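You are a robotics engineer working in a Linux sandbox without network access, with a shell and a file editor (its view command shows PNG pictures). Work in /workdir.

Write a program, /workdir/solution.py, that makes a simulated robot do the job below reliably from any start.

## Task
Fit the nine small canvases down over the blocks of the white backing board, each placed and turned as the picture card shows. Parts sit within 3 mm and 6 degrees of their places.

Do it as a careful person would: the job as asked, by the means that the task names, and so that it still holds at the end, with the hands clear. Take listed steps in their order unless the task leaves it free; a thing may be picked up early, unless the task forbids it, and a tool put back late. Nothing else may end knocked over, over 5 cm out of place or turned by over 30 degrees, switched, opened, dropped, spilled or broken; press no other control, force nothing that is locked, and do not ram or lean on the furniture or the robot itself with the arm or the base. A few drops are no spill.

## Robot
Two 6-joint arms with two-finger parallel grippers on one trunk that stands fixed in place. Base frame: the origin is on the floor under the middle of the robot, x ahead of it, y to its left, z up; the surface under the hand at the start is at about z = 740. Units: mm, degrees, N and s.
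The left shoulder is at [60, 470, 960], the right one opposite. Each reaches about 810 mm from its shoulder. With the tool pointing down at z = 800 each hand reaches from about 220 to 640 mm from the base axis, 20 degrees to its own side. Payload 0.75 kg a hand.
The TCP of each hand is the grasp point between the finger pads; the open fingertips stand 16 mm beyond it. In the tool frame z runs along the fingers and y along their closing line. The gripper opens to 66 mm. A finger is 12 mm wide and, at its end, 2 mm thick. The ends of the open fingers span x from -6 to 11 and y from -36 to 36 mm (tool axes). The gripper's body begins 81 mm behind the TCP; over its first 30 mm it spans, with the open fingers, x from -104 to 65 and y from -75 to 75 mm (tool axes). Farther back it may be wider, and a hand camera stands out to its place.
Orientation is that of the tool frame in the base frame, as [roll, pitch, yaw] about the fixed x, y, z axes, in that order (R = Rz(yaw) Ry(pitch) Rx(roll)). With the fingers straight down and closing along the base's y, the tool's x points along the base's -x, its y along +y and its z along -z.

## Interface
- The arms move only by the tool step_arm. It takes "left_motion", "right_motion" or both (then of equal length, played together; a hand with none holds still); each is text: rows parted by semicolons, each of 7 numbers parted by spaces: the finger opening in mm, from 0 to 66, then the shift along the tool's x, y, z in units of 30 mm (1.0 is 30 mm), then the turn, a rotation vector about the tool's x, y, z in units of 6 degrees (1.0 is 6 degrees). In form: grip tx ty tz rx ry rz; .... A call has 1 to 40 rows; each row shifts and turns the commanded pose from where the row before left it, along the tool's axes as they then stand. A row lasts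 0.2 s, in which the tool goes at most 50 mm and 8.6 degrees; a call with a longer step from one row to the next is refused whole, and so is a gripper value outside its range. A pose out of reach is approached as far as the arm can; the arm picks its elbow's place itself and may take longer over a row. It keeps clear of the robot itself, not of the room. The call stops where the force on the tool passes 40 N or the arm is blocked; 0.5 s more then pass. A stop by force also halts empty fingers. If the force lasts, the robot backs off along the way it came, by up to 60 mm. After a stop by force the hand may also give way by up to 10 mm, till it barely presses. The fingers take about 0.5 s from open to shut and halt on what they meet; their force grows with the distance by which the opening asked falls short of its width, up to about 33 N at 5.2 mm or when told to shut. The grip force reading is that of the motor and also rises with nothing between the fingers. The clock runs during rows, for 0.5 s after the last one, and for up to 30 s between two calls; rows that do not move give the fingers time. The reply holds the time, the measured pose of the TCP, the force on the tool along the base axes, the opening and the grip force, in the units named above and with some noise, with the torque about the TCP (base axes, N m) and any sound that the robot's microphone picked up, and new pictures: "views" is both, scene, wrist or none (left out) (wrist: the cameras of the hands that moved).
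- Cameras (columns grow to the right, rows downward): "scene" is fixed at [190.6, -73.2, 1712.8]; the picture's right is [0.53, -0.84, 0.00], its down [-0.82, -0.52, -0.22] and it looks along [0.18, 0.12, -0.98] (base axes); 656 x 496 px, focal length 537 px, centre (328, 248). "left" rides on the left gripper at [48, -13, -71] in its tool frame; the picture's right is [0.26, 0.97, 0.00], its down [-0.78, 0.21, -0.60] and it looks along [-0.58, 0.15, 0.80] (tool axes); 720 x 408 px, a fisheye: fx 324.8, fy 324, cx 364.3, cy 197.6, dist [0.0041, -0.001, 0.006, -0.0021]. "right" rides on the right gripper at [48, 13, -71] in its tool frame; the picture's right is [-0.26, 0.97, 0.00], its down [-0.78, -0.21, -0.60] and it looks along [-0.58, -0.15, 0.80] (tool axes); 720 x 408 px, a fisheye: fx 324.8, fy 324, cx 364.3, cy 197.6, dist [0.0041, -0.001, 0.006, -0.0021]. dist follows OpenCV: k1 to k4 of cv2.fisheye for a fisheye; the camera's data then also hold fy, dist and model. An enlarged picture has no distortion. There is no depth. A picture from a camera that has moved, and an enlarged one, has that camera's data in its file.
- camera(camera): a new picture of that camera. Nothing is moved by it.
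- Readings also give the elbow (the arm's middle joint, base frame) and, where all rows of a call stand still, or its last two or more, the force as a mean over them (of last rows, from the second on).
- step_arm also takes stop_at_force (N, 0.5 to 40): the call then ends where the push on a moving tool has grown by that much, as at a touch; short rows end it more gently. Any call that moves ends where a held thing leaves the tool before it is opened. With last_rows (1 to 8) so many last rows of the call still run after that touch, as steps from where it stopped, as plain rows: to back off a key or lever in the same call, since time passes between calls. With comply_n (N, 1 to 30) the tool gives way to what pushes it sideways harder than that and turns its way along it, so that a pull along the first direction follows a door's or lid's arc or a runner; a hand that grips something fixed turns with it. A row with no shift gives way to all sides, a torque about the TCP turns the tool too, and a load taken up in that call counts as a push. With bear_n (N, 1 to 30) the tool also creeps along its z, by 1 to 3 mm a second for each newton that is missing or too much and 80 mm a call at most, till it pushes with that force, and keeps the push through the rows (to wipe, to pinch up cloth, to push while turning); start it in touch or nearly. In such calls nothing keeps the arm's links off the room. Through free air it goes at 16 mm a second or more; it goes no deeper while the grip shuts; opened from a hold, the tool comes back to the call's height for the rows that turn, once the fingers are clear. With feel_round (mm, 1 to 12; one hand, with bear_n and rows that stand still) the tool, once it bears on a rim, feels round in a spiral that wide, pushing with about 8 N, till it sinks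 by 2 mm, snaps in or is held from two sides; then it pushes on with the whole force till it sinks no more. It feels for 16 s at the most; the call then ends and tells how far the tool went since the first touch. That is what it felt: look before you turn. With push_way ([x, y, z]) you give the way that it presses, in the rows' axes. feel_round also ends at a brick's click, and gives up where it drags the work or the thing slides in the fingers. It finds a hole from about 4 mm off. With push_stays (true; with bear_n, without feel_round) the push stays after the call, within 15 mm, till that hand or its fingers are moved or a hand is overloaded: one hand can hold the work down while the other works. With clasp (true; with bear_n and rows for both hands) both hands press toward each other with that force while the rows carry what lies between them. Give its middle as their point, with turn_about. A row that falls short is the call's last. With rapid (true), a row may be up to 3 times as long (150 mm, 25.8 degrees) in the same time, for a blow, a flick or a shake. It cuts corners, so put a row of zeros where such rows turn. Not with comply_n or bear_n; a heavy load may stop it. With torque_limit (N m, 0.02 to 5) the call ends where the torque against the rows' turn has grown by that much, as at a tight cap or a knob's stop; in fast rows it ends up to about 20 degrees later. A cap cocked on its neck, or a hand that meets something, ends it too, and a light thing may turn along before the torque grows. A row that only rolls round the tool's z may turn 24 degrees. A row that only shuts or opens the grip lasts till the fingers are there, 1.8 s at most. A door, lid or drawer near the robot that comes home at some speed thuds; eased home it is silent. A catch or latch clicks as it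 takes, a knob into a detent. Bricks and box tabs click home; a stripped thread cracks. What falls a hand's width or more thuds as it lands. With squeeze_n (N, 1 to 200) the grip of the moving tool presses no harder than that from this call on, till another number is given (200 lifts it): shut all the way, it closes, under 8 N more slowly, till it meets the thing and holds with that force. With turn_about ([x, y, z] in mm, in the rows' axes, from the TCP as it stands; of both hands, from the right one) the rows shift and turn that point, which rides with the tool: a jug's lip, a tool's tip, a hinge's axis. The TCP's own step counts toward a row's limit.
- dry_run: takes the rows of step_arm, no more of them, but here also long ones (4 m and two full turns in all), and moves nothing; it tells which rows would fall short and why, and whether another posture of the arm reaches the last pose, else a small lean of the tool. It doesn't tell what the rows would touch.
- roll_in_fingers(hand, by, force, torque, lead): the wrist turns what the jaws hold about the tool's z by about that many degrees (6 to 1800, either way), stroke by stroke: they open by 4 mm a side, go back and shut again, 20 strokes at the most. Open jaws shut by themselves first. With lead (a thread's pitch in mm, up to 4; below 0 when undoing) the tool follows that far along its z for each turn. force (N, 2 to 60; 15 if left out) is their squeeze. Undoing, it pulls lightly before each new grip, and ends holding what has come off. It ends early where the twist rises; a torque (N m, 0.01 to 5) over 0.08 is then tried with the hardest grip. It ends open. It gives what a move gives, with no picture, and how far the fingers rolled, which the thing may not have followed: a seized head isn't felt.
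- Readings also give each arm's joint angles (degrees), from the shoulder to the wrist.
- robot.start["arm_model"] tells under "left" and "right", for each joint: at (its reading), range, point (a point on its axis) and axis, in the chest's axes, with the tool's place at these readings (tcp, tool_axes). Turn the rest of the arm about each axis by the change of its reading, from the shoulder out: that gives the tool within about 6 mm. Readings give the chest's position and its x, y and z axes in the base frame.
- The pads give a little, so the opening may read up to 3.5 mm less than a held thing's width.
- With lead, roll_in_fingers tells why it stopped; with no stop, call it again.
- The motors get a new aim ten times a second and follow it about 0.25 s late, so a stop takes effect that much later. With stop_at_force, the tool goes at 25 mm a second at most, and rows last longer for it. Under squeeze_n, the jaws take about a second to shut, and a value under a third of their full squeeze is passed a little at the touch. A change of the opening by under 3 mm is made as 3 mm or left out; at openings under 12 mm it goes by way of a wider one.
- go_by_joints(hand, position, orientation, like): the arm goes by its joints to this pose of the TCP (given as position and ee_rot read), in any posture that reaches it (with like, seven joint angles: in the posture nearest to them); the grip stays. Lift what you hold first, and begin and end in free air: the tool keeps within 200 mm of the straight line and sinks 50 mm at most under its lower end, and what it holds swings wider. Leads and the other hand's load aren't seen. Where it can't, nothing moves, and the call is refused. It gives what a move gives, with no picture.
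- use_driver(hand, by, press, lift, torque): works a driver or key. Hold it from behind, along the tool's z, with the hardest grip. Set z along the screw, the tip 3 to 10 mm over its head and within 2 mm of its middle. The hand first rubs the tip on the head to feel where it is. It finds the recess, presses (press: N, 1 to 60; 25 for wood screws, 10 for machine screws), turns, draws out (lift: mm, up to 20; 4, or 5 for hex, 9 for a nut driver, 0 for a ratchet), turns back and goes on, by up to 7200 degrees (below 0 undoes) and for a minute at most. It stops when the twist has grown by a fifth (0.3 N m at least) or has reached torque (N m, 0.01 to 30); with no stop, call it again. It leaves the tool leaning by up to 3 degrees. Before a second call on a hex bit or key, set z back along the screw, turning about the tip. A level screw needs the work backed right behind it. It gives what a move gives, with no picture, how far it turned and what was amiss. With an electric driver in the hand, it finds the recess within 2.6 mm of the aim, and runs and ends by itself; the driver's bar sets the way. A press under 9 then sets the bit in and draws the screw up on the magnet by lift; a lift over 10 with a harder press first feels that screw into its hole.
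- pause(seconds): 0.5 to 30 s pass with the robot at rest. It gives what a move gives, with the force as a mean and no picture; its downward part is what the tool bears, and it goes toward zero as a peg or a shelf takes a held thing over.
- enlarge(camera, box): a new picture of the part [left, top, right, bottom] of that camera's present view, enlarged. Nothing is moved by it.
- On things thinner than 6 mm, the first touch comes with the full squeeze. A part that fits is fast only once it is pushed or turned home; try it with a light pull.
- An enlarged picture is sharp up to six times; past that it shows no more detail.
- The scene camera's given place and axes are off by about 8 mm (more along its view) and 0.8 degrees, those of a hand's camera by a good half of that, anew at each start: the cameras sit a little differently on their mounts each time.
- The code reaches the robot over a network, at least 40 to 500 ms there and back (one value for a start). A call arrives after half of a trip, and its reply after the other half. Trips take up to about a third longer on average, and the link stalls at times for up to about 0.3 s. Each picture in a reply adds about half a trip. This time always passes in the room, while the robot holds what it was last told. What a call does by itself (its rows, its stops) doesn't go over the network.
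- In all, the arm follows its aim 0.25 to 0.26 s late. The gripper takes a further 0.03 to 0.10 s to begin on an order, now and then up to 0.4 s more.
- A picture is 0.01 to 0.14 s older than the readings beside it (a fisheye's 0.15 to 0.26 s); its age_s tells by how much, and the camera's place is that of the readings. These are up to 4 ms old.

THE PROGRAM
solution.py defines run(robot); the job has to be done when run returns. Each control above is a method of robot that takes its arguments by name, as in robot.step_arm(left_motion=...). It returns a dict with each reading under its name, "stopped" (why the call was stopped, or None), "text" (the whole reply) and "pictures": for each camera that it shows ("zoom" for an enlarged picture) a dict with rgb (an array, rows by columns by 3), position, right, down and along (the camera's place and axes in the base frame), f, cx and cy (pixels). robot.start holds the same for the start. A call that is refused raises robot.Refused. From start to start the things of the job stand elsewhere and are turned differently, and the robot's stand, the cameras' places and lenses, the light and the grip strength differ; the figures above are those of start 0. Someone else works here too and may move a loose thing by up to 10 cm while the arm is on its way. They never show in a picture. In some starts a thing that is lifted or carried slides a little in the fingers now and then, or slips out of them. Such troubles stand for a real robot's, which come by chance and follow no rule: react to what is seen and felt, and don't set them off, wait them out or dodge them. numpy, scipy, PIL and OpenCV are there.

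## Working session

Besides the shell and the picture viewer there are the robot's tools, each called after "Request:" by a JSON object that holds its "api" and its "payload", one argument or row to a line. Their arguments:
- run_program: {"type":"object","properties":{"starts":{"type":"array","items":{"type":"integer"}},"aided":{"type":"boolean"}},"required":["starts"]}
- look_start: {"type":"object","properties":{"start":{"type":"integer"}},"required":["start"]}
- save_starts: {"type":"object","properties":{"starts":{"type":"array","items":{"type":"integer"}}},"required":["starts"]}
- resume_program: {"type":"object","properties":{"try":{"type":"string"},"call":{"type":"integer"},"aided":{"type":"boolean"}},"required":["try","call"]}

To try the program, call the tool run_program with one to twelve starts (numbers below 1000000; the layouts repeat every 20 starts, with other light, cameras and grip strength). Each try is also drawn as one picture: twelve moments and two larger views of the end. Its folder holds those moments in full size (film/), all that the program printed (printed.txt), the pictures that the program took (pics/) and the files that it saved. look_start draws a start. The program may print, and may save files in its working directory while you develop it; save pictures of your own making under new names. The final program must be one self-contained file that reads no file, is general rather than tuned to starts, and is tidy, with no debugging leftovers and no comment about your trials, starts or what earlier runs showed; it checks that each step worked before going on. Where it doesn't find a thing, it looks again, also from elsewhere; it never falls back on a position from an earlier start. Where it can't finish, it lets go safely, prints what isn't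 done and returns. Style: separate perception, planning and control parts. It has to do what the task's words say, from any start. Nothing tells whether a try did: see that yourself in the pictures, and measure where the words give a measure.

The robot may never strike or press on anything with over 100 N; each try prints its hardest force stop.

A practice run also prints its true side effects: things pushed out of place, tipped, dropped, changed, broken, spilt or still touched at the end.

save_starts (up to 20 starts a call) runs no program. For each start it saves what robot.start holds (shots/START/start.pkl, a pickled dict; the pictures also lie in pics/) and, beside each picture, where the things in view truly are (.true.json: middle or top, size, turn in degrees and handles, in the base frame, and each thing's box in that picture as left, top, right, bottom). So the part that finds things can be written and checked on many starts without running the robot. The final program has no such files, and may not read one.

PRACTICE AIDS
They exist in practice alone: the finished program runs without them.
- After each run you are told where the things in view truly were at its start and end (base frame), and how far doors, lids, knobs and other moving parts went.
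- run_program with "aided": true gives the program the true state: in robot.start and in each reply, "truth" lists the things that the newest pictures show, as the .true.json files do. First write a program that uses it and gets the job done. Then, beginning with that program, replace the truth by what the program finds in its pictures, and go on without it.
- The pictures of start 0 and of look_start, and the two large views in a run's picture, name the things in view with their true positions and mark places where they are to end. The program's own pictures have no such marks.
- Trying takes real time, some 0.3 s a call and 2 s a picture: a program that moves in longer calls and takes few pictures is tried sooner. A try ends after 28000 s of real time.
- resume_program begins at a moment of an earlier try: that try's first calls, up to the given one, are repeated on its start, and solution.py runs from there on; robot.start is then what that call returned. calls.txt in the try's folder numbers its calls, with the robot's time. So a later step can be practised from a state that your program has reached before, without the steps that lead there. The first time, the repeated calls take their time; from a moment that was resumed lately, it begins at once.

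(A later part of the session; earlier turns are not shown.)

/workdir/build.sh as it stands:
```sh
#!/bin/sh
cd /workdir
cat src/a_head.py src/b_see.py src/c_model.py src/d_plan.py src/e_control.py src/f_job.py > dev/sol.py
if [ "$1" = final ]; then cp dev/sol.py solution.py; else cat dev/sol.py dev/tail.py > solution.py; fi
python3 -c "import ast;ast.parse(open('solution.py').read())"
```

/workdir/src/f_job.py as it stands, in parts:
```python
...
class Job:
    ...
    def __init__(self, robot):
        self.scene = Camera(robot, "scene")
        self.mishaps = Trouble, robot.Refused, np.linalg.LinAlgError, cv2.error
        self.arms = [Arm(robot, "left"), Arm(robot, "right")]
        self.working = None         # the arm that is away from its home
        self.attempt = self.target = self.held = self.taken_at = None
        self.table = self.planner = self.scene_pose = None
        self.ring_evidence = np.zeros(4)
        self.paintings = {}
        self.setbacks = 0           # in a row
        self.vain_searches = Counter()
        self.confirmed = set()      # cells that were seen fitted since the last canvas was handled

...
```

Request:
{"api": "run_program", "payload": {
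  "starts": [244,281,248,277,202,205,218,284,209,252,237,113]
}}

```text
start 244: the program ran to its end; ended at 644 s after 352 calls; force stops 0; side effects: none; picture: runs/021_start244/film.png
truly, at the start (base frame, mm): small purple canvas middle [424.0, -275.0, 761.0], turned 84.0 degrees; small blue canvas middle [374.0, 304.0, 760.0], turned -115.0 degrees; small teal canvas middle [506.0, 316.0, 757.0], turned 101.0 degrees; small pink canvas middle [400.0, -172.0, 761.0], turned -93.0 degrees; small white canvas middle [629.0, 232.0, 761.0], turned -121.0 degrees; small green canvas middle [423.0, 163.0, 761.0], turned -22.0 degrees; small red canvas middle [482.0, -180.0, 761.0], turned -86.0 degrees; small orange canvas middle [557.0, -162.0, 761.0], turned 95.0 degrees; small yellow canvas middle [559.0, 151.0, 761.0], turned 90.0 degrees; thin pin middle [386.0, 385.0, 774.0], turned 90.0 degrees; thick pin middle [424.0, 385.0, 774.0], turned 90.0 degrees; thick pin middle [465.0, 386.0, 774.0], turned 90.0 degrees; thick pin middle [385.0, 424.0, 774.0], turned 90.0 degrees; thin pin middle [466.0, 425.0, 774.0], turned 90.0 degrees; guide peg middle [424.0, 425.0, 765.0], turned 90.0 degrees; backing board middle [510.0, 0.0, 762.0], turned -90.0 degrees
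truly, at the end (base frame, mm): small purple canvas middle [570.0, 67.0, 770.0], turned -90.0 degrees; small blue canvas middle [569.0, -1.0, 770.0], turned -90.0 degrees; small teal canvas middle [569.0, -68.0, 770.0], turned -90.0 degrees; small pink canvas middle [502.0, 67.0, 770.0], turned -90.0 degrees; small white canvas middle [501.0, -1.0, 770.0], turned -90.0 degrees; small green canvas middle [501.0, -68.0, 770.0], turned -90.0 degrees; small red canvas middle [433.0, 68.0, 770.0], turned -90.0 degrees; small orange canvas middle [433.0, 0.0, 770.0], turned -90.0 degrees; small yellow canvas middle [433.0, -69.0, 770.0], turned -90.0 degrees; thin pin middle [386.0, 385.0, 774.0], turned 90.0 degrees; thick pin middle [385.0, 424.0, 774.0], turned 90.0 degrees; thick pin middle [424.0, 385.0, 774.0], turned 90.0 degrees; guide peg middle [424.0, 425.0, 765.0], turned 90.0 degrees; thin pin middle [466.0, 425.0, 774.0], turned 90.0 degrees; thick pin middle [465.0, 386.0, 774.0], turned 90.0 degrees; pin block middle [445.0, 405.0, 753.0], turned -90.0 degrees
Setback: the canvas lies differently than planned for
All nine canvases are fitted.

start 281: the program ran to its end; ended at 526 s after 286 calls; force stops 0; side effects: none; picture: runs/021_start281/film.png
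truly, at the start (base frame, mm): small purple canvas middle [389.0, -171.0, 761.0], turned 135.0 degrees; small blue canvas middle [333.0, 346.0, 761.0], turned -131.0 degrees; small teal canvas middle [555.0, 249.0, 761.0], turned -52.0 degrees; small pink canvas middle [290.0, -142.0, 761.0], turned 16.0 degrees; small white canvas middle [440.0, 321.0, 761.0], turned 73.0 degrees; small green canvas middle [313.0, 261.0, 761.0], turned 79.0 degrees; small red canvas middle [544.0, -215.0, 761.0], turned -94.0 degrees; small orange canvas middle [519.0, -106.0, 761.0], turned 58.0 degrees; small yellow canvas middle [573.0, 363.0, 756.0], turned 83.0 degrees; thin pin middle [405.0, 476.0, 774.0], turned 90.0 degrees; thick pin middle [365.0, 436.0, 774.0], turned 90.0 degrees; thin pin middle [366.0, 475.0, 774.0], turned 90.0 degrees; thick pin middle [324.0, 435.0, 774.0], turned 90.0 degrees; thin pin middle [286.0, 435.0, 774.0], turned 90.0 degrees; clamp knob middle [485.0, 455.0, 749.0], turned 90.0 degrees; guide peg middle [324.0, 475.0, 765.0], turned 90.0 degrees
truly, at the end (base frame, mm): small purple canvas middle [468.0, 117.0, 770.0], turned -90.0 degrees; small blue canvas middle [468.0, 50.0, 770.0], turned -90.0 degrees; small teal canvas middle [469.0, -19.0, 770.0], turned -90.0 degrees; small pink canvas middle [400.0, 117.0, 770.0], turned -90.0 degrees; small white canvas middle [400.0, 49.0, 770.0], turned -90.0 degrees; small green canvas middle [401.0, -19.0, 770.0], turned -90.0 degrees; small red canvas middle [332.0, 117.0, 770.0], turned -90.0 degrees; small orange canvas middle [332.0, 50.0, 770.0], turned -90.0 degrees; small yellow canvas middle [332.0, -18.0, 770.0], turned -90.0 degrees; thin pin middle [286.0, 435.0, 774.0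], turned 90.0 degrees; thick pin middle [285.0, 474.0, 774.0], turned 90.0 degrees; thick pin middle [324.0, 435.0, 774.0], turned 90.0 degrees; thick pin middle [365.0, 436.0, 774.0], turned 90.0 degrees; thin pin middle [366.0, 475.0, 774.0], turned 90.0 degrees; guide peg middle [324.0, 475.0, 765.0], turned 90.0 degrees; folded paint shirt middle [380.0, -385.0, 771.0], turned -89.0 degrees
Setback: there is no room to put the canvas down as planned
All nine canvases are fitted.

start 248: the program ran to its end; ended at 520 s after 277 calls; force stops 0; side effects: none; picture: runs/021_start248/film.png
truly, at the start (base frame, mm): small purple canvas middle [424.0, -93.0, 761.0], turned -94.0 degrees; small blue canvas middle [318.0, 366.0, 761.0], turned 108.0 degrees; small teal canvas middle [475.0, 307.0, 761.0], turned -58.0 degrees; small pink canvas middle [508.0, -149.0, 761.0], turned 42.0 degrees; small white canvas middle [500.0, 395.0, 761.0], turned 16.0 degrees; small green canvas middle [366.0, 278.0, 761.0], turned -117.0 degrees; small red canvas middle [319.0, -154.0, 761.0], turned 32.0 degrees; small orange canvas middle [500.0, -72.0, 761.0], turned -178.0 degrees; small yellow canvas middle [404.0, 395.0, 761.0], turned -35.0 degrees; backing board middle [410.0, 100.0, 762.0], turned -90.0 degrees; blue lesson board middle [400.0, 100.0, 749.0], turned -90.0 degrees; thin pin middle [286.0, 485.0, 774.0], turned 90.0 degrees; thick pin middle [324.0, 486.0, 774.0], turned 90.0 degrees; thick pin middle [365.0, 486.0, 774.0], turned 90.0 degrees; thin pin middle [366.0, 525.0, 774.0], turned 90.0 degrees; thick pin middle [285.0, 524.0, 774.0], turned 90.0 degrees
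truly, at the end (base frame, mm): small purple canvas middle [470.0, 167.0, 770.0], turned -90.0 degrees; small blue canvas middle [470.0, 99.0, 770.0], turned -90.0 degrees; small teal canvas middle [470.0, 31.0, 770.0], turned -90.0 degrees; small pink canvas middle [402.0, 167.0, 770.0], turned -90.0 degrees; small white canvas middle [402.0, 99.0, 770.0], turned -90.0 degrees; small green canvas middle [402.0, 31.0, 770.0], turned -90.0 degrees; small red canvas middle [333.0, 167.0, 770.0], turned -90.0 degrees; small orange canvas middle [333.0, 99.0, 770.0], turned -90.0 degrees; small yellow canvas middle [334.0, 31.0, 770.0], turned -90.0 degrees; thin pin middle [286.0, 485.0, 774.0], turned 90.0 degrees; thick pin middle [285.0, 524.0, 774.0], turned 90.0 degrees; thick pin middle [365.0, 486.0, 774.0], turned 90.0 degrees; folded paint shirt middle [380.0, -335.0, 771.0], turned -89.0 degrees; pin block middle [345.0, 505.0, 753.0], turned -90.0 degrees; thin pin middle [405.0, 526.0, 774.0], turned 90.0 degrees; folded paint shirt middle [390.0, -330.0, 750.0], turned -91.0 degrees
Setback: the canvas did not go over its block
All nine canvases are fitted.

start 277: the program ran to its end; ended at 675 s after 368 calls; force stops 0; side effects: none; picture: runs/021_start277/film.png
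truly, at the start (base frame, mm): small purple canvas middle [476.0, -224.0, 761.0], turned -84.0 degrees; small blue canvas middle [397.0, 296.0, 761.0], turned 145.0 degrees; small teal canvas middle [567.0, 181.0, 761.0], turned -56.0 degrees; small pink canvas middle [400.0, -172.0, 761.0], turned -93.0 degrees; small white canvas middle [634.0, 313.0, 758.0], turned 17.0 degrees; small green canvas middle [369.0, 174.0, 761.0], turned 38.0 degrees; small red canvas middle [400.0, -255.0, 761.0], turned 89.0 degrees; small orange canvas middle [551.0, -237.0, 761.0], turned 88.0 degrees; small yellow canvas middle [498.0, 285.0, 761.0], turned -106.0 degrees; thin pin middle [386.0, 385.0, 774.0], turned 90.0 degrees; thick pin middle [424.0, 386.0, 774.0], turned 90.0 degrees; backing board middle [510.0, 0.0, 762.0], turned -90.0 degrees; thick pin middle [465.0, 386.0, 774.0], turned 90.0 degrees; blue lesson board middle [500.0, 0.0, 749.0], turned -90.0 degrees; thick pin middle [385.0, 424.0, 774.0], turned 90.0 degrees; thin pin middle [466.0, 425.0, 774.0], turned 90.0 degrees
truly, at the end (base frame, mm): small purple canvas middle [569.0, 69.0, 770.0], turned -90.0 degrees; small blue canvas middle [569.0, 1.0, 770.0], turned -90.0 degrees; small teal canvas middle [570.0, -66.0, 770.0], turned -90.0 degrees; small pink canvas middle [502.0, 69.0, 770.0], turned -90.0 degrees; small white canvas middle [502.0, 1.0, 770.0], turned -90.0 degrees; small green canvas middle [501.0, -67.0, 770.0], turned -89.0 degrees; small red canvas middle [433.0, 70.0, 770.0], turned -90.0 degrees; small orange canvas middle [434.0, 1.0, 770.0], turned -90.0 degrees; small yellow canvas middle [433.0, -67.0, 770.0], turned -90.0 degrees; thin pin middle [386.0, 385.0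, 774.0], turned 90.0 degrees; thick pin middle [385.0, 424.0, 774.0], turned 90.0 degrees; thick pin middle [424.0, 386.0, 774.0], turned 90.0 degrees; guide peg middle [424.0, 425.0, 765.0], turned 90.0 degrees; thin pin middle [466.0, 425.0, 774.0], turned 90.0 degrees; thick pin middle [465.0, 386.0, 774.0], turned 90.0 degrees; pin block middle [445.0, 405.0, 753.0], turned -90.0 degrees
Setback: there is no room to put the canvas down as planned
All nine canvases are fitted.

start 202: the program ran to its end; ended at 437 s after 271 calls; force stops 0; side effects: none; picture: runs/021_start202/film.png
truly, at the start (base frame, mm): small purple canvas middle [518.0, -285.0, 761.0], turned -17.0 degrees; small blue canvas middle [338.0, 226.0, 761.0], turned -121.0 degrees; small teal canvas middle [416.0, 110.0, 761.0], turned -177.0 degrees; small pink canvas middle [320.0, -223.0, 761.0], turned -22.0 degrees; small white canvas middle [597.0, 256.0, 758.0], turned -48.0 degrees; small green canvas middle [466.0, 176.0, 761.0], turned 96.0 degrees; small red canvas middle [350.0, -305.0, 761.0], turned 89.0 degrees; small orange canvas middle [614.0, -235.0, 760.0], turned -82.0 degrees; small yellow canvas middle [493.0, 264.0, 757.0], turned 78.0 degrees; thin pin middle [336.0, 335.0, 774.0], turned 90.0 degrees; thick pin middle [374.0, 335.0, 774.0], turned 90.0 degrees; backing board middle [460.0, -50.0, 762.0], turned -90.0 degrees; thick pin middle [415.0, 336.0, 774.0], turned 90.0 degrees; thick pin middle [335.0, 374.0, 774.0], turned 90.0 degrees; blue lesson board middle [450.0, -50.0, 749.0], turned -90.0 degrees; thin pin middle [416.0, 375.0, 774.0], turned 90.0 degrees
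truly, at the end (base frame, mm): small purple canvas middle [519.0, 19.0, 770.0], turned -90.0 degrees; small blue canvas middle [519.0, -49.0, 770.0], turned -90.0 degrees; small teal canvas middle [518.0, -118.0, 770.0], turned -90.0 degrees; small pink canvas middle [450.0, 19.0, 770.0], turned -90.0 degrees; small white canvas middle [450.0, -50.0, 770.0], turned -90.0 degrees; small green canvas middle [450.0, -117.0, 770.0], turned -90.0 degrees; small red canvas middle [383.0, 18.0, 770.0], turned -90.0 degrees; small orange canvas middle [383.0, -49.0, 770.0], turned -90.0 degrees; small yellow canvas middle [382.0, -118.0, 770.0], turned -90.0 degrees; thick pin middle [335.0, 374.0, 774.0], turned 90.0 degrees; thin pin middle [336.0, 335.0, 774.0], turned 90.0 degrees; thick pin middle [374.0, 335.0, 774.0], turned 90.0 degrees; guide peg middle [374.0, 375.0, 765.0], turned 90.0 degrees; thin pin middle [416.0, 375.0, 774.0], turned 90.0 degrees; thick pin middle [415.0, 336.0, 774.0], turned 90.0 degrees; folded paint shirt middle [430.0, -485.0, 771.0], turned -89.0 degrees
All nine canvases are fitted.

start 205: the program ran to its end; ended at 471 s after 278 calls; force stops 0; side effects: none; picture: runs/021_start205/film.png
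truly, at the start (base frame, mm): small purple canvas middle [390.0, -206.0, 761.0], turned -84.0 degrees; small blue canvas middle [312.0, 232.0, 761.0], turned 103.0 degrees; small teal canvas middle [514.0, 124.0, 761.0], turned 55.0 degrees; small pink canvas middle [509.0, -216.0, 761.0], turned -104.0 degrees; small white canvas middle [569.0, 262.0, 758.0], turned -18.0 degrees; small green canvas middle [424.0, 106.0, 761.0], turned 54.0 degrees; small red canvas middle [555.0, -293.0, 761.0], turned 94.0 degrees; small orange canvas middle [591.0, -222.0, 761.0], turned -83.0 degrees; small yellow canvas middle [441.0, 232.0, 761.0], turned -160.0 degrees; backing board middle [461.0, -50.0, 762.0], turned -90.0 degrees; blue lesson board middle [450.0, -50.0, 749.0], turned -90.0 degrees; thin pin middle [336.0, 335.0, 774.0], turned 90.0 degrees; thick pin middle [374.0, 336.0, 774.0], turned 90.0 degrees; thick pin middle [415.0, 336.0, 774.0], turned 90.0 degrees; thick pin middle [335.0, 374.0, 774.0], turned 90.0 degrees; thin pin middle [416.0, 375.0, 774.0], turned 90.0 degrees
truly, at the end (base frame, mm): small purple canvas middle [520.0, 18.0, 770.0], turned -90.0 degrees; small blue canvas middle [519.0, -50.0, 770.0], turned -90.0 degrees; small teal canvas middle [519.0, -119.0, 770.0], turned -90.0 degrees; small pink canvas middle [451.0, 18.0, 770.0], turned -90.0 degrees; small white canvas middle [451.0, -51.0, 770.0], turned -90.0 degrees; small green canvas middle [452.0, -118.0, 770.0], turned -90.0 degrees; small red canvas middle [384.0, 18.0, 770.0], turned -90.0 degrees; small orange canvas middle [383.0, -51.0, 770.0], turned -90.0 degrees; small yellow canvas middle [383.0, -119.0, 770.0], turned -90.0 degrees; thick pin middle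 [335.0, 374.0, 774.0], turned 90.0 degrees; thin pin middle [336.0, 335.0, 774.0], turned 90.0 degrees; thick pin middle [374.0, 336.0, 774.0], turned 90.0 degrees; guide peg middle [374.0, 375.0, 765.0], turned 90.0 degrees; thin pin middle [416.0, 375.0, 774.0], turned 90.0 degrees; thick pin middle [415.0, 336.0, 774.0], turned 90.0 degrees; thin pin middle [455.0, 376.0, 774.0], turned 90.0 degrees
All nine canvases are fitted.

start 218: the program ran to its end; ended at 481 s after 289 calls; force stops 0; side effects: none; picture: runs/021_start218/film.png
truly, at the start (base frame, mm): small purple canvas middle [289.0, -317.0, 761.0], turned 5.0 degrees; small blue canvas middle [323.0, 201.0, 761.0], turned 112.0 degrees; small teal canvas middle [481.0, 124.0, 761.0], turned 100.0 degrees; small pink canvas middle [326.0, -223.0, 761.0], turned -129.0 degrees; small white canvas middle [529.0, 228.0, 761.0], turned -145.0 degrees; small green canvas middle [345.0, 113.0, 761.0], turned 160.0 degrees; small red canvas middle [425.0, -225.0, 761.0], turned 115.0 degrees; small orange canvas middle [540.0, -300.0, 761.0], turned 103.0 degrees; small yellow canvas middle [568.0, 121.0, 759.0], turned 75.0 degrees; backing board middle [411.0, -50.0, 762.0], turned -90.0 degrees; blue lesson board middle [400.0, -50.0, 749.0], turned -90.0 degrees; thin pin middle [286.0, 335.0, 774.0], turned 90.0 degrees; thick pin middle [324.0, 335.0, 774.0], turned 90.0 degrees; thick pin middle [365.0, 336.0, 774.0], turned 90.0 degrees; thin pin middle [366.0, 375.0, 774.0], turned 90.0 degrees; thick pin middle [285.0, 374.0, 774.0], turned 90.0 degrees
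truly, at the end (base frame, mm): small purple canvas middle [469.0, 18.0, 770.0], turned -90.0 degrees; small blue canvas middle [469.0, -51.0, 770.0], turned -90.0 degrees; small teal canvas middle [468.0, -119.0, 770.0], turned -90.0 degrees; small pink canvas middle [401.0, 18.0, 770.0], turned -90.0 degrees; small white canvas middle [400.0, -50.0, 770.0], turned -90.0 degrees; small green canvas middle [401.0, -119.0, 770.0], turned -89.0 degrees; small red canvas middle [333.0, 18.0, 770.0], turned -90.0 degrees; small orange canvas middle [333.0, -50.0, 770.0], turned -90.0 degrees; small yellow canvas middle [332.0, -119.0, 770.0], turned -90.0 degrees; thick pin middle [285.0, 374.0, 774.0], turned 90.0 degrees; thin pin middle [286.0, 335.0, 774.0], turned 90.0 degrees; thick pin middle [324.0, 335.0, 774.0], turned 90.0 degrees; thin pin middle [366.0, 375.0, 774.0], turned 90.0 degrees; guide peg middle [324.0, 375.0, 765.0], turned 90.0 degrees; thick pin middle [365.0, 336.0, 774.0], turned 90.0 degrees; thin pin middle [405.0, 376.0, 774.0], turned 90.0 degrees
All nine canvases are fitted.

start 284: the program ran to its end; ended at 715 s after 383 calls; force stops 0; side effects: none; picture: runs/021_start284/film.png
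truly, at the start (base frame, mm): small purple canvas middle [424.0, -275.0, 761.0], turned 84.0 degrees; small blue canvas middle [374.0, 304.0, 760.0], turned -115.0 degrees; small teal canvas middle [506.0, 316.0, 757.0], turned 101.0 degrees; small pink canvas middle [400.0, -172.0, 761.0], turned -93.0 degrees; small white canvas middle [629.0, 232.0, 761.0], turned -121.0 degrees; small green canvas middle [423.0, 163.0, 761.0], turned -22.0 degrees; small red canvas middle [482.0, -180.0, 761.0], turned -86.0 degrees; small orange canvas middle [557.0, -162.0, 761.0], turned 95.0 degrees; small yellow canvas middle [559.0, 151.0, 761.0], turned 90.0 degrees; backing board middle [510.0, 0.0, 762.0], turned -90.0 degrees; blue lesson board middle [500.0, 0.0, 749.0], turned -90.0 degrees; thin pin middle [386.0, 385.0, 774.0], turned 90.0 degrees; thick pin middle [424.0, 385.0, 774.0], turned 90.0 degrees; folded paint shirt middle [480.0, -435.0, 771.0], turned -89.0 degrees; thick pin middle [385.0, 424.0, 774.0], turned 90.0 degrees; folded paint shirt middle [490.0, -431.0, 750.0], turned -91.0 degrees
truly, at the end (base frame, mm): small purple canvas middle [569.0, 67.0, 770.0], turned -90.0 degrees; small blue canvas middle [569.0, -1.0, 770.0], turned -90.0 degrees; small teal canvas middle [569.0, -68.0, 770.0], turned -90.0 degrees; small pink canvas middle [501.0, 67.0, 770.0], turned -90.0 degrees; small white canvas middle [501.0, -1.0, 770.0], turned -90.0 degrees; small green canvas middle [501.0, -68.0, 770.0], turned -90.0 degrees; small red canvas middle [433.0, 67.0, 770.0], turned -90.0 degrees; small orange canvas middle [433.0, -1.0, 770.0], turned -90.0 degrees; small yellow canvas middle [433.0, -68.0, 770.0], turned -90.0 degrees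; thin pin middle [386.0, 385.0, 774.0], turned 90.0 degrees; thick pin middle [385.0, 424.0, 774.0], turned 90.0 degrees; thick pin middle [424.0, 385.0, 774.0], turned 90.0 degrees; guide peg middle [424.0, 425.0, 765.0], turned 90.0 degrees; thin pin middle [466.0, 425.0, 774.0], turned 90.0 degrees; thick pin middle [465.0, 386.0, 774.0], turned 90.0 degrees; pin block middle [445.0, 405.0, 753.0], turned -90.0 degrees
Setback: the canvas did not go over its block
Setback: there is no room to put the canvas down as planned
All nine canvases are fitted.

start 209: the program ran to its end; ended at 759 s after 331 calls; force stops 0; side effects: none; picture: runs/021_start209/film.png
truly, at the start (base frame, mm): small purple canvas middle [450.0, -305.0, 761.0], turned -5.0 degrees; small blue canvas middle [319.0, 245.0, 761.0], turned -168.0 degrees; small teal canvas middle [606.0, 143.0, 761.0], turned -86.0 degrees; small pink canvas middle [389.0, -227.0, 761.0], turned -55.0 degrees; small white canvas middle [568.0, 248.0, 761.0], turned 15.0 degrees; small green canvas middle [493.0, 231.0, 761.0], turned 173.0 degrees; small red canvas middle [522.0, -294.0, 761.0], turned 177.0 degrees; small orange canvas middle [302.0, -91.0, 761.0], turned -89.0 degrees; small yellow canvas middle [462.0, 110.0, 761.0], turned 9.0 degrees; backing board middle [461.0, -50.0, 762.0], turned -90.0 degrees; blue lesson board middle [450.0, -50.0, 749.0], turned -90.0 degrees; thin pin middle [336.0, 335.0, 774.0], turned 90.0 degrees; thick pin middle [374.0, 335.0, 774.0], turned 90.0 degrees; thick pin middle [415.0, 336.0, 774.0], turned 90.0 degrees; thick pin middle [335.0, 374.0, 774.0], turned 90.0 degrees; thin pin middle [416.0, 375.0, 774.0], turned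 90.0 degrees
truly, at the end (base frame, mm): small purple canvas middle [518.0, 18.0, 770.0], turned -90.0 degrees; small blue canvas middle [517.0, -50.0, 770.0], turned -90.0 degrees; small teal canvas middle [518.0, -117.0, 770.0], turned -90.0 degrees; small pink canvas middle [450.0, 18.0, 770.0], turned -90.0 degrees; small white canvas middle [450.0, -50.0, 770.0], turned -90.0 degrees; small green canvas middle [450.0, -117.0, 770.0], turned -90.0 degrees; small red canvas middle [382.0, 19.0, 770.0], turned -91.0 degrees; small orange canvas middle [382.0, -50.0, 770.0], turned -90.0 degrees; small yellow canvas middle [382.0, -117.0, 770.0], turned -90.0 degrees; thick pin middle [335.0, 374.0, 774.0], turned 90.0 degrees; thin pin middle [336.0, 335.0, 774.0], turned 90.0 degrees; thick pin middle [374.0, 335.0, 774.0], turned 90.0 degrees; guide peg middle [374.0, 375.0, 765.0], turned 90.0 degrees; thin pin middle [416.0, 375.0, 774.0], turned 90.0 degrees; thick pin middle [415.0, 336.0, 774.0], turned 90.0 degrees; thin pin middle [455.0, 376.0, 774.0], turned 90.0 degrees
All nine canvases are fitted.

start 252: the program ran to its end; ended at 729 s after 395 calls; force stops 0; side effects: none; picture: runs/021_start252/film.png
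truly, at the start (base frame, mm): small purple canvas middle [503.0, -189.0, 761.0], turned -20.0 degrees; small blue canvas middle [387.0, 279.0, 761.0], turned 31.0 degrees; small teal canvas middle [351.0, -58.0, 761.0], turned 89.0 degrees; small pink canvas middle [400.0, -172.0, 761.0], turned -93.0 degrees; small white canvas middle [636.0, 235.0, 761.0], turned -82.0 degrees; small green canvas middle [543.0, 283.0, 761.0], turned 69.0 degrees; small red canvas middle [400.0, -255.0, 761.0], turned 89.0 degrees; small orange canvas middle [586.0, -250.0, 761.0], turned -165.0 degrees; small yellow canvas middle [478.0, 168.0, 761.0], turned 14.0 degrees; backing board middle [510.0, 0.0, 762.0], turned -90.0 degrees; thin pin middle [386.0, 385.0, 774.0], turned 90.0 degrees; blue lesson board middle [500.0, 0.0, 749.0], turned -90.0 degrees; thick pin middle [424.0, 385.0, 774.0], turned 90.0 degrees; thick pin middle [465.0, 386.0, 774.0], turned 90.0 degrees; thick pin middle [385.0, 424.0, 774.0], turned 90.0 degrees; guide peg middle [424.0, 425.0, 765.0], turned 90.0 degrees
truly, at the end (base frame, mm): small purple canvas middle [570.0, 68.0, 770.0], turned -90.0 degrees; small blue canvas middle [570.0, 1.0, 770.0], turned -90.0 degrees; small teal canvas middle [570.0, -67.0, 770.0], turned -90.0 degrees; small pink canvas middle [502.0, 69.0, 770.0], turned -90.0 degrees; small white canvas middle [501.0, 0.0, 770.0], turned -90.0 degrees; small green canvas middle [501.0, -67.0, 770.0], turned -90.0 degrees; small red canvas middle [433.0, 68.0, 770.0], turned -90.0 degrees; small orange canvas middle [434.0, 1.0, 770.0], turned -90.0 degrees; small yellow canvas middle [434.0, -67.0, 770.0], turned -89.0 degrees; pin block middle [445.0, 405.0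, 753.0], turned -90.0 degrees; folded paint shirt middle [480.0, -435.0, 771.0], turned -89.0 degrees; folded paint shirt middle [490.0, -431.0, 750.0], turned -91.0 degrees; comb handle middle [382.0, 680.0, 772.0], turned -90.0 degrees; batten rest middle [420.0, 680.0, 746.0], turned -90.0 degrees; cork strip middle [458.0, 680.0, 754.0], turned -90.0 degrees; clamp knob middle [585.0, 405.0, 749.0], turned 90.0 degrees
Setback: the canvas did not go all the way down
Setback: the canvas did not go over its block
All nine canvases are fitted.

start 237: the program ran to its end; ended at 604 s after 346 calls; force stops 0; side effects: none; picture: runs/021_start237/film.png
truly, at the start (base frame, mm): small purple canvas middle [476.0, -224.0, 761.0], turned -84.0 degrees; small blue canvas middle [397.0, 296.0, 761.0], turned 145.0 degrees; small teal canvas middle [567.0, 181.0, 761.0], turned -56.0 degrees; small pink canvas middle [400.0, -172.0, 761.0], turned -93.0 degrees; small white canvas middle [634.0, 313.0, 758.0], turned 17.0 degrees; small green canvas middle [369.0, 174.0, 761.0], turned 38.0 degrees; small red canvas middle [400.0, -255.0, 761.0], turned 89.0 degrees; small orange canvas middle [551.0, -237.0, 761.0], turned 88.0 degrees; small yellow canvas middle [498.0, 285.0, 761.0], turned -106.0 degrees; thin pin middle [386.0, 385.0, 774.0], turned 90.0 degrees; thick pin middle [424.0, 386.0, 774.0], turned 90.0 degrees; thick pin middle [465.0, 386.0, 774.0], turned 90.0 degrees; thick pin middle [385.0, 424.0, 774.0], turned 90.0 degrees; thin pin middle [466.0, 425.0, 774.0], turned 90.0 degrees; guide peg middle [424.0, 425.0, 765.0], turned 90.0 degrees; backing board middle [510.0, 0.0, 762.0], turned -90.0 degrees
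truly, at the end (base frame, mm): small purple canvas middle [568.0, 69.0, 770.0], turned -90.0 degrees; small blue canvas middle [569.0, 1.0, 770.0], turned -90.0 degrees; small teal canvas middle [569.0, -66.0, 770.0], turned -90.0 degrees; small pink canvas middle [501.0, 68.0, 770.0], turned -90.0 degrees; small white canvas middle [501.0, 0.0, 770.0], turned -90.0 degrees; small green canvas middle [501.0, -67.0, 770.0], turned -90.0 degrees; small red canvas middle [433.0, 69.0, 770.0], turned -90.0 degrees; small orange canvas middle [432.0, 1.0, 770.0], turned -90.0 degrees; small yellow canvas middle [433.0, -67.0, 770.0], turned -90.0 degrees; thin pin middle [386.0, 385.0, 774.0], turned 90.0 degrees; thick pin middle [385.0, 424.0, 774.0], turned 90.0 degrees; thick pin middle [424.0, 386.0, 774.0], turned 90.0 degrees; guide peg middle [424.0, 425.0, 765.0], turned 90.0 degrees; thin pin middle [466.0, 425.0, 774.0], turned 90.0 degrees; thick pin middle [465.0, 386.0, 774.0], turned 90.0 degrees; pin block middle [445.0, 405.0, 753.0], turned -90.0 degrees
All nine canvases are fitted.

start 113: the program ran to its end; ended at 684 s after 361 calls; force stops 0; side effects: none; picture: runs/021_start113/film.png
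truly, at the start (base frame, mm): small purple canvas middle [564.0, -311.0, 761.0], turned 154.0 degrees; small blue canvas middle [626.0, 115.0, 761.0], turned 112.0 degrees; small teal canvas middle [635.0, 198.0, 761.0], turned -136.0 degrees; small pink canvas middle [469.0, -272.0, 761.0], turned -113.0 degrees; small white canvas middle [502.0, 73.0, 761.0], turned -78.0 degrees; small green canvas middle [365.0, 67.0, 761.0], turned 150.0 degrees; small red canvas middle [380.0, -302.0, 761.0], turned 53.0 degrees; small orange canvas middle [658.0, -329.0, 761.0], turned -134.0 degrees; small yellow canvas middle [513.0, 192.0, 761.0], turned -102.0 degrees; backing board middle [511.0, -100.0, 762.0], turned -90.0 degrees; blue lesson board middle [500.0, -100.0, 749.0], turned -90.0 degrees; thin pin middle [386.0, 285.0, 774.0], turned 90.0 degrees; thick pin middle [424.0, 285.0, 774.0], turned 90.0 degrees; thick pin middle [465.0, 286.0, 774.0], turned 90.0 degrees; thick pin middle [385.0, 324.0, 774.0], turned 90.0 degrees; guide peg middle [424.0, 325.0, 765.0], turned 90.0 degrees
truly, at the end (base frame, mm): small purple canvas middle [569.0, -31.0, 770.0], turned -90.0 degrees; small blue canvas middle [569.0, -99.0, 770.0], turned -90.0 degrees; small teal canvas middle [569.0, -167.0, 770.0], turned -90.0 degrees; small pink canvas middle [501.0, -31.0, 770.0], turned -90.0 degrees; small white canvas middle [500.0, -99.0, 770.0], turned -90.0 degrees; small green canvas middle [500.0, -168.0, 770.0], turned -90.0 degrees; small red canvas middle [433.0, -31.0, 770.0], turned -90.0 degrees; small orange canvas middle [432.0, -100.0, 770.0], turned -90.0 degrees; small yellow canvas middle [432.0, -167.0, 770.0], turned -90.0 degrees; thick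 pin middle [385.0, 324.0, 774.0], turned 90.0 degrees; thin pin middle [386.0, 285.0, 774.0], turned 90.0 degrees; guide peg middle [424.0, 325.0, 765.0], turned 90.0 degrees; thick pin middle [424.0, 285.0, 774.0], turned 90.0 degrees; comb handle middle [382.0, 580.0, 772.0], turned -90.0 degrees; thin pin middle [466.0, 325.0, 774.0], turned 90.0 degrees; thick pin middle [465.0, 286.0, 774.0], turned 90.0 degrees
Setback: the canvas lies differently than planned for
Setback: the canvas lies differently than planned for
Setback: the left arm stopped: stopped in row 6 (left hand): the held thing left the tool; the commanded pose is now the measured one
Setback: the canvas did not go over its block
All nine canvases are fitted.
```

```bash
cd /workdir && for s in 252 281 277 284 244; do echo "== $s";  grep -v "board \|settle" runs/021_start$s/log.txt | grep -B4 -A4 "all the way\|no room\|differently" | cut -c1-170; done; grep -c "PICK" runs/021*/log.txt | tr '\n' ' '; grep -H "LOST\|AFRESH\|SEARCH\|PUTBACK\|cpu" runs/021*/log.txt | grep -v "'purple', 'blue'" | cut -c10-110
```

```text
== 252
[85]   touch aim [ 0.   0.  -2.5] at [0.8 0.9 7.2] rot [ 0.6 -0.5  0.1] [-18.7, -20.4, 9.1]
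[86]   hold tip [-16.    0.3  -8.1] lean 42.7 roll -0.2 side -179.0 | was tip [-16.    0.3  -8.1] lean 42.6 roll -0.2 side -179.0 w 49.3 match 0.98
[87]   touch aim [ 0. -0. -7.] at [1.4 1.1 6.5] rot [ 0.2 -0.6 -0.1] [-17.3, -16.9, 12.9]
[88]   hold tip [-15.8   0.3  -8.1] lean 43.5 roll -0.2 side -179.1 | was tip [-16.    0.3  -8.1] lean 42.7 roll -0.2 side -179.0 w 49.3 match 0.98
[89] TROUBLE the canvas did not go all the way down
[91]   hold tip [-15.8   0.3  -8.1] lean 43.5 roll -0.2 side -179.1 | was tip [-15.8   0.3  -8.1] lean 43.5 roll -0.2 side -179.1 w 49.3 match 0.98
[91]  EASE blue
[98]   touch aim [-0.3 -0.3  5. ] at [-0.   0.9  7. ] rot [ 0.1  0.  -0.1] [-4.4, -5.8, 2.8]
[98]  DOWN blue SEAT
== 281
[188]   touch aim [ 0.   0.  -2.5] at [-0.1  0.2  0.6] rot [ 0.1 -0.   0.2] [-9.8, 8.2, 4.9]
[194]   saw pink [-0.1  0.2  0.6] yaw 0.2 slope 0.1 moved 0.0 0.0 match 0.62
[194] PICK right red [ 143.3 -264.3   10.2] yaw -3.8 slope 0.8 tip [  0.    0.  -11.2] lean 16.0 roll 0.0 side -90.0 t 353.9
[204]   hold tip [ -0.3   0.7 -11.2] lean 15.2 roll 0.3 side -89.9 | was tip [ -0.9   0.8 -11.1] lean 15.8 roll -0.1 side -90.1 w 49.3 match 0.93
[204] TROUBLE there is no room to put the canvas down as planned
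[206]   hold tip [ -0.4   0.7 -11. ] lean 15.1 roll -0.5 side -90.0 | was tip [ -0.3   0.7 -11.2] lean 15.2 roll 0.3 side -89.9 w 49.3 match 0.95
[206]  DOWN red REST [-140. -150.    9.] yaw 150.0 slope 0.0
[207]   touch aim [ 0.   0.  -2.5] at [-1.7 -1.5 -0.1] rot [-0.5  0.4  0.4] [-1.2, -4.4, 16.0]
[213]   saw red [-141.  -150.9    9.8] yaw 150.3 slope 0.4 moved 1.1 0.9 match 0.97
== 277
[107]   touch aim [ 0.   0.  -2.5] at [ 1.6 -1.1  0.8] rot [-0.2 -0.1  0.3] [-9.5, 7.7, 7.2]
[113]   saw white [-68.3 217.6   9.9] yaw 105.3 slope 0.2 moved 1.4 0.5 match 0.98
[113] PICK right purple [ -24.8 -221.2   13.9] yaw 5.7 slope 0.3 tip [-15.   0.  -9.] lean 38.0 roll 0.0 side 180.0 t 204.6
[124]   hold tip [-20.5   0.5  -8. ] lean 49.0 roll 0.4 side -179.7 | was tip [-16.   -0.4 -10. ] lean 37.7 roll 0.3 side -179.8 w 49.3 match 0.98
[124] TROUBLE there is no room to put the canvas down as planned
[127]   hold tip [-20.9   0.4  -7.3] lean 48.9 roll 0.4 side -179.7 | was tip [-20.5   0.5  -8. ] lean 49.0 roll 0.4 side -179.7 w 49.3 match 0.99
[127]  DOWN purple REST [   0. -150.    9.] yaw 0.0 slope 0.0
[128]   touch aim [ 0.   0.  -2.5] at [ 1.4 -0.   0.5] rot [ 0.2 -0.2  0. ] [-5.0, -5.2, 7.0]
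[134]   saw purple [   1.4 -149.6   10.1] yaw -0.1 slope 0.1 moved 0.8 0.2 match 0.99
== 284
[232]   touch aim [ 0.   0.  -2.5] at [-0.   0.6  0.9] rot [-0.1 -0.  -0. ] [-1.7, -2.1, 6.6]
[238]   saw pink [-146.5  -30.1    9.7] yaw 90.0 slope 0.6 moved 0.9 0.6 match 0.98
[238] PICK right orange [  56.9 -162.     9.7] yaw -175.3 slope 0.6 tip [ -0. -15. -13.] lean -0.0 roll 0.0 side 90.0 t 446.5
[248]   hold tip [ -0.2 -13.8 -17.3] lean -0.4 roll -0.3 side 88.6 | was tip [  2.3 -13.7 -17.1] lean -0.0 roll -0.4 side 89.8 w 49.5 match 0.94
[248] TROUBLE there is no room to put the canvas down as planned
[248] PUTBACK
[250]   touch aim [ 198.4 -119.2   -2.4] at [ 197.3 -120.    -2.7] rot [-0.7  1.3 94. ] [11.9, 7.6, 9.0]
[256]   saw orange [  52.2 -162.6    9.9] yaw -174.5 slope 0.3 moved 0.4 0.4 match 0.96
[256] PICK left pink [-146.5  -30.1    9.7] yaw 90.0 slope 0.6 tip [  0.    0.  -12.1] lean 8.0 roll 0.0 side 90.0 t 488.3
== 244
[172]   touch aim [ 0.   0.  -2.5] at [ 0.7 -0.5  1. ] rot [-0.   0.1  0. ] [-17.2, 15.7, 5.1]
[178]   saw purple [ 0.7 -0.5  1. ] yaw 0.0 slope 0.1 moved 0.0 0.0 match 0.93
[178] PICK right green [-77.6 164.9   8.6] yaw 67.9 slope 0.2 tip [-15.    0.   -8.6] lean 43.0 roll 0.0 side 180.0 t 324.0
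[181]   LOST green [-77.6 164.9   8.6] yaw 67.9 slope 0.2
[181] TROUBLE the canvas lies differently than planned for
[181] PICK right pink [-100.8 -170.9    9.7] yaw -2.9 slope 0.3 tip [  0.   0. -13.] lean -0.0 roll 0.0 side 90.0 t 335.2
[190]   hold tip [ -0.2  -0.4 -12.2] lean 0.5 roll 0.2 side 89.8 | was tip [  0.1   0.5 -12.4] lean -0.1 roll 0.1 side 89.8 w 49.2 match 0.93
[190]  DOWN pink REST [-146.    0.    9.] yaw -90.0 slope 0.0
[191]   touch aim [ 0.   0.  -2.5] at [0.8 0.2 0.7] rot [ 0.  -0.1 -0.3] [-7.7, -12.8, 8.5]
runs/021_start113/log.txt:16 runs/021_start202/log.txt:11 runs/021_start205/log.txt:11 runs/021_start209/log.txt:13 runs/021_start218/log.txt:11 runs/021_start237/log.txt:15 runs/021_start244/log.txt:16 runs/021_start248/log.txt:10 runs/021_start252/log.txt:13 runs/021_start277/log.txt:16 runs/021_start281/log.txt:11 runs/021_start284/log.txt:15 start113/log.txt:[63]   LOST blue [125.1 214.1  11.6] yaw -158.4 slope 0.4
start113/log.txt:[361] cpu 20
start202/log.txt:[271] cpu 16
start205/log.txt:[278] cpu 16
start209/log.txt:[139]   LOST yellow [ 11.7 159.7   9.9] yaw 98.8 slope 0.7
start209/log.txt:[153] SEARCH ['yellow']
start209/log.txt:[331] cpu 34
start218/log.txt:[289] cpu 16
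start237/log.txt:[346] cpu 37
start244/log.txt:[181]   LOST green [-77.6 164.9   8.6] yaw 67.9 slope 0.2
start244/log.txt:[352] cpu 21
start248/log.txt:[277] cpu 15
start252/log.txt:[107] AFRESH [68.  0. 18.]
start252/log.txt:[395] cpu 43
start277/log.txt:[368] cpu 21
start281/log.txt:[286] cpu 17
start284/log.txt:[248] PUTBACK
start284/log.txt:[383] cpu 20
```

```bash
cd /workdir && sed -i 's/Trouble, robot.Refused, np.linalg.LinAlgError, cv2.error/Trouble, robot.Refused, ValueError, cv2.error/' src/f_job.py && ./build.sh final && python3 -c "import numpy;print(issubclass(numpy.linalg.LinAlgError,ValueError))"; awk 'length>118{print FILENAME":"FNR": "length": "$0}' src/*.py; python3 -m pyflakes solution.py 2>&1 | head; python3 - <<'E'
import ast,re,collections
s=open('/workdir/solution.py').read();t=ast.parse(s)
names=set()
for n in ast.walk(t):
    if isinstance(n,(ast.FunctionDef,ast.ClassDef)): names.add(n.name)
    if isinstance(n,ast.Name) and isinstance(n.ctx,ast.Store): names.add(n.id)
    if isinstance(n,ast.Attribute) and isinstance(n.ctx,ast.Store): names.add(n.attr)
    if isinstance(n,ast.arg): names.add(n.arg)
print([n for n in names if len(re.findall(r'\b'+n+r'\b',s))<2])
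for f in ast.walk(t):
    if isinstance(f,ast.FunctionDef):
        st={n.id for n in ast.walk(f) if isinstance(n,ast.Name) and isinstance(n.ctx,ast.Store)}|{a.arg for a in f.args.args}
        ld={n.id for n in ast.walk(f) if isinstance(n,ast.Name) and isinstance(n.ctx,ast.Load)}
        if st-ld-{'_','self'}: print(f.name,st-ld)
print(len(s.splitlines()))
E
grep -v "board \|settle" runs/021_start209/log.txt | sed -n '1,14p;/^\[139\]/,/^\[165\]/p' | cut -c1-170
```

```text
True
src/d_plan.py:33: 119:     GROUND = [(np.eye(4), [-900, -900, -200], [900, 900, TABLE_Z]), (np.eye(4), [*-MAT_HALF, -50], [*MAT_HALF, MAT_Z])]
src/d_plan.py:328: 122:         tool = shift(*place) @ turn("z", heading + aside) @ turn("y", -tilt - more) @ turn("z", spin) @ FINGERS_DOWN @ aim
src/f_job.py:62: 120:         """Takes a picture with a hand and brings up to date all that it shows; gives the cells of the canvases seen."""
src/f_job.py:287: 119:         self.travel(arm, shift(*target[:2, 3], CRUISE_Z + CANVAS_HEIGHT) @ frame(rotation=target[:3, :3]) @ hold.grasp)
python3.13: No module named pyflakes
['run']
1630
[7] BOARD [447. -39. 761.] yaw 0.0 slope 0.0
[20] CAL left [-0.   0.  -0.3  0.4 -0.8  2.2] [ 2.6 -0.9 -0.5] [0.5 0.6 1.5]
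[33] CAL right [ 0.4 -0.1  0.1 -1.4 -1.3  2.6] [-4.3  7.2 -4.5] [0.5 0.3 1. ]
[37] CARD [285.  -70.  105.9] [-86.8  -1.   49.6] ring [ 7.7  0.  -0.3  0. ]
[37] SEARCH ['purple', 'blue', 'teal', 'pink', 'white', 'green', 'red', 'orange', 'yellow']
[39]   FOUND purple [   0.4 -256.1    7.5] yaw 85.2 slope 0.5
[39]   FOUND green [ 44.7 283.3   8.3] yaw -97.1 slope 0.5
[39]   FOUND orange [-148.2  -40.7   10.3] yaw 0.6 slope 0.2
[39]   FOUND yellow [ 10.9 159.2  10.5] yaw 98.7 slope 0.2
[42]   FOUND blue [-131.2  295.    11. ] yaw -77.8 slope 0.2
[44]   FOUND teal [155.6 192.7   9.6] yaw 4.3 slope 0.3
[48]   FOUND white [117.4 298.2  10.5] yaw 105.0 slope 0.7
[55]   FOUND red [  71.4 -243.4    9.3] yaw -92.8 slope 0.2
[57]   FOUND pink [ -62.1 -178.    10.4] yaw 34.9 slope 0.5
[139]   LOST yellow [ 11.7 159.7   9.9] yaw 98.8 slope 0.7
[146]   hold tip [ -0.4   0.  -13.3] lean -0.2 roll -0.1 side 0.0 | was tip [ -0.4   0.8 -13.5] lean -0.1 roll 0.0 side -0.2 w 49.3 match 0.96
[146]  DOWN green REST [-146.   30.    9.] yaw 0.0 slope 0.0
[147]   touch aim [ 0.   0.  -2.5] at [0.  1.6 0.9] rot [ 0.   0.  -0.3] [0.1, 3.3, 11.8]
[153]   saw green [-145.6   31.6   10.1] yaw -0.3 slope 0.1 moved 0.4 0.2 match 0.98
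[153] SEARCH ['yellow']
[157]   FOUND yellow [ 12.  159.6   9.6] yaw 98.8 slope 0.3
[157]  found {'ora': [-148, -41, 9], 'tea': [155, 192, 11], 'whi': [118, 298, 10], 'red': [71, -244, 10], 'pur': [68, 68, 19], 'blu': [68, 0, 19], 'pin': [0, 68, 19], 'gr
[157] PICK right orange [-148.   -41.1    8.9] yaw 0.5 slope 0.2 tip [  0.   0. -13.] lean -0.0 roll 0.0 side -0.0 t 365.2
[167]   hold tip [ -1.6  -0.2 -14.5] lean -0.2 roll -0.5 side -0.3 | was tip [ -1.8   0.1 -14.2] lean 0.1 roll -0.4 side -0.4 w 49.0 match 0.90
[167]  EASE orange
[169]   touch aim [-0.2 -0.3  5. ] at [-0.8 -0.6  4.6] rot [-0.   0.3 -0.2] [0.7, -0.8, 3.9]
[169]  DOWN orange SEAT
[170]   touch aim [ 0.   0.  -2.5] at [0.  0.5 1.5] rot [ 0.2 -0.   0. ] [-4.6, -7.1, 9.1]
[176]   saw orange [0.  0.4 1.5] yaw 0.0 slope 0.2 moved 0.0 0.0 match 0.89
[176] PICK left teal [155.5 191.6  10.6] yaw 4.4 slope 0.2 tip [  0.    0.  -11.2] lean 16.0 roll 0.0 side 180.0 t 403.0
[187]   hold tip [ 0.1 -0.1 -6.3] lean 15.6 roll 0.3 side -179.8 | was tip [  0.5   0.5 -12.7] lean 16.1 roll 0.1 side 180.0 w 49.3 match 0.95
[187]  DOWN teal REST [-140.  150.    9.] yaw 120.0 slope 0.0
[188]   touch aim [ 0.   0.  -2.5] at [ 2.3 -0.6  1. ] rot [-0.  -0.2 -0. ] [-0.6, 1.5, 8.5]
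[194]   saw teal [-137.2  149.1    9.8] yaw 120.2 slope 0.1 moved 0.7 0.4 match 0.98
[194] PICK left white [117.6 298.1  10.4] yaw 105.2 slope 0.4 tip [-15.   0. -13.] lean -0.0 roll 0.0 side -0.0 t 445.1
[206]   hold tip [-16.9  -0.  -12.3] lean 0.0 roll -0.2 side -0.2 | was tip [-16.6  -0.1 -13. ] lean 0.1 roll -0.1 side -0.3 w 49.3 match 0.88
[206]  DOWN white REST [-105.  220.    9.] yaw 165.0 slope 0.0
[207]   touch aim [ 0.   0.  -2.5] at [ 1.3 -0.6  0.7] rot [-0.1 -0.4 -0.2] [-0.1, -0.3, 9.9]
[213]   saw white [-103.9  219.2    9.8] yaw 164.7 slope 0.2 moved 0.3 0.4 match 0.97
[213] PICK right red [  71.1 -243.8   10.1] yaw -92.6 slope 0.3 tip [  0.   0. -13.] lean -0.0 roll 0.0 side 180.0 t 491.1
[225]   hold tip [ -0.2   0.2 -12.2] lean 0.5 roll -0.5 side 179.7 | was tip [ -0.1   1.4 -12.3] lean -0.2 roll -0.2 side 179.8 w 49.3 match 0.92
[225]  EASE red
[230]   touch aim [-0.2 -0.3  5. ] at [ 0.5  0.5 11. ] rot [ 0.2 -0.2 -0.2] [0.1, -1.4, 9.8]
[231]   touch aim [-0.6 -0.5  5. ] at [ 0.6  0.3 10.8] rot [ 0.3 -0.2 -0.3] [-2.0, -3.8, 8.0]
[232]   touch aim [-1.4 -0.5  5. ] at [-0.4 -0.8  4.9] rot [ 0.1 -0.2 -0.2] [5.1, 6.2, 2.3]
[232]  DOWN red SEAT
[233]   touch aim [ 0.   0.  -2.5] at [-0.1 -0.   1.6] rot [ 0.1 -0.1 -0.6] [-10.6, -14.0, 4.6]
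[239]   saw red [-0.1 -0.1  1.6] yaw -0.6 slope 0.2 moved 0.0 0.0 match 0.91
[239] PICK right green [-144.3   31.7   10.9] yaw -0.4 slope 0.3 tip [  0.   0. -13.] lean -0.0 roll 0.0 side -0.0 t 545.6
[248]   hold tip [ -0.   -0.1 -12.8] lean 0.4 roll -0.1 side -0.0 | was tip [ -0.3  -1.5 -13.1] lean 0.2 roll 0.2 side -0.1 w 49.3 match 0.95
[248]  EASE green
[254]   touch aim [-0.3 -0.3  5. ] at [-0.4 -0.3  5.5] rot [ 0.  -0.1 -0.5] [2.2, 1.9, 3.1]
[254]  DOWN green SEAT
[255]   touch aim [ 0.   0.  -2.5] at [0.  0.2 1.1] rot [-0.  -0.1  0.1] [-8.9, -7.4, 5.5]
[261]   saw green [-0.   0.2  1.1] yaw 0.1 slope 0.1 moved 0.0 0.0 match 0.96
[261] PICK left yellow [ 11.4 159.2  10.9] yaw 99.0 slope 0.2 tip [  0.   15.  -10.4] lean 24.0 roll 0.0 side 90.0 t 589.3
[274]   hold tip [  0.   15.3 -10.4] lean 24.1 roll 0.4 side 89.5 | was tip [-0.6 14.3 -9.8] lean 24.3 roll 0.0 side 89.8 w 49.3 match 0.87
[274]  EASE yellow
[278]   touch aim [-0.2  0.4  5. ] at [ 0.1 -1.3  6.7] rot [-0.2  0.1  0.1] [-6.2, 8.8, 3.4]
[278]  DOWN yellow SEAT
[279]   touch aim [ 0.   0.  -2.5] at [-0.5 -0.7 -0.4] rot [0.1 0.3 0. ] [-9.1, 12.6, 5.9]
[285]   saw yellow [-0.5 -0.8 -0.4] yaw 0.0 slope 0.3 moved 0.0 0.0 match 0.65
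[285] PICK right teal [-136.3  146.     9.6] yaw 120.2 slope 0.1 tip [  0.    0.  -11.2] lean 16.0 roll 0.0 side 180.0 t 644.6
[296]   hold tip [ 0.8  0.  -6. ] lean 16.2 roll -0.1 side 180.0 | was tip [ 1.6 -4.5 -2.4] lean 16.3 roll 0.6 side 179.9 w 49.3 match 0.92
[296]  EASE teal
[300]   touch aim [-0.3 -0.2  5. ] at [-0.5 -0.1  5.2] rot [0.2 0.  0. ] [0.7, 1.5, 2.5]
[300]  DOWN teal SEAT
[301]   touch aim [ 0.   0.  -2.5] at [0.5 0.5 1.1] rot [ 0.2 -0.1  0. ] [-11.3, -9.0, 5.9]
[307]   saw teal [0.4 0.5 1.1] yaw 0.0 slope 0.2 moved 0.0 0.0 match 0.96
[307] PICK left white [-103.9  219.2    9.8] yaw 164.7 slope 0.2 tip [  0.    0.  -10.4] lean 24.0 roll 0.0 side 90.0 t 697.2
[317]   hold tip [-0.   2.2 -2.2] lean 30.3 roll 0.2 side 90.1 | was tip [-0.5  0.9 -9.3] lean 24.1 roll 0.0 side 90.3 w 48.7 match 0.91
[317]  EASE white
[319]   touch aim [-0.2  0.3  5. ] at [0.1 1.2 3.6] rot [0.1 0.3 0.1] [1.5, -1.5, 2.6]
[319]  DOWN white SEAT
[320]   touch aim [ 0.   0.  -2.5] at [ 0.5 -0.5  1.6] rot [-0.2  0.3 -0. ] [-12.4, 16.3, 9.8]
[326]   saw white [ 0.6 -0.4  1.6] yaw -0.0 slope 0.3 moved 0.0 0.0 match 0.76
[331] cpu 34
```

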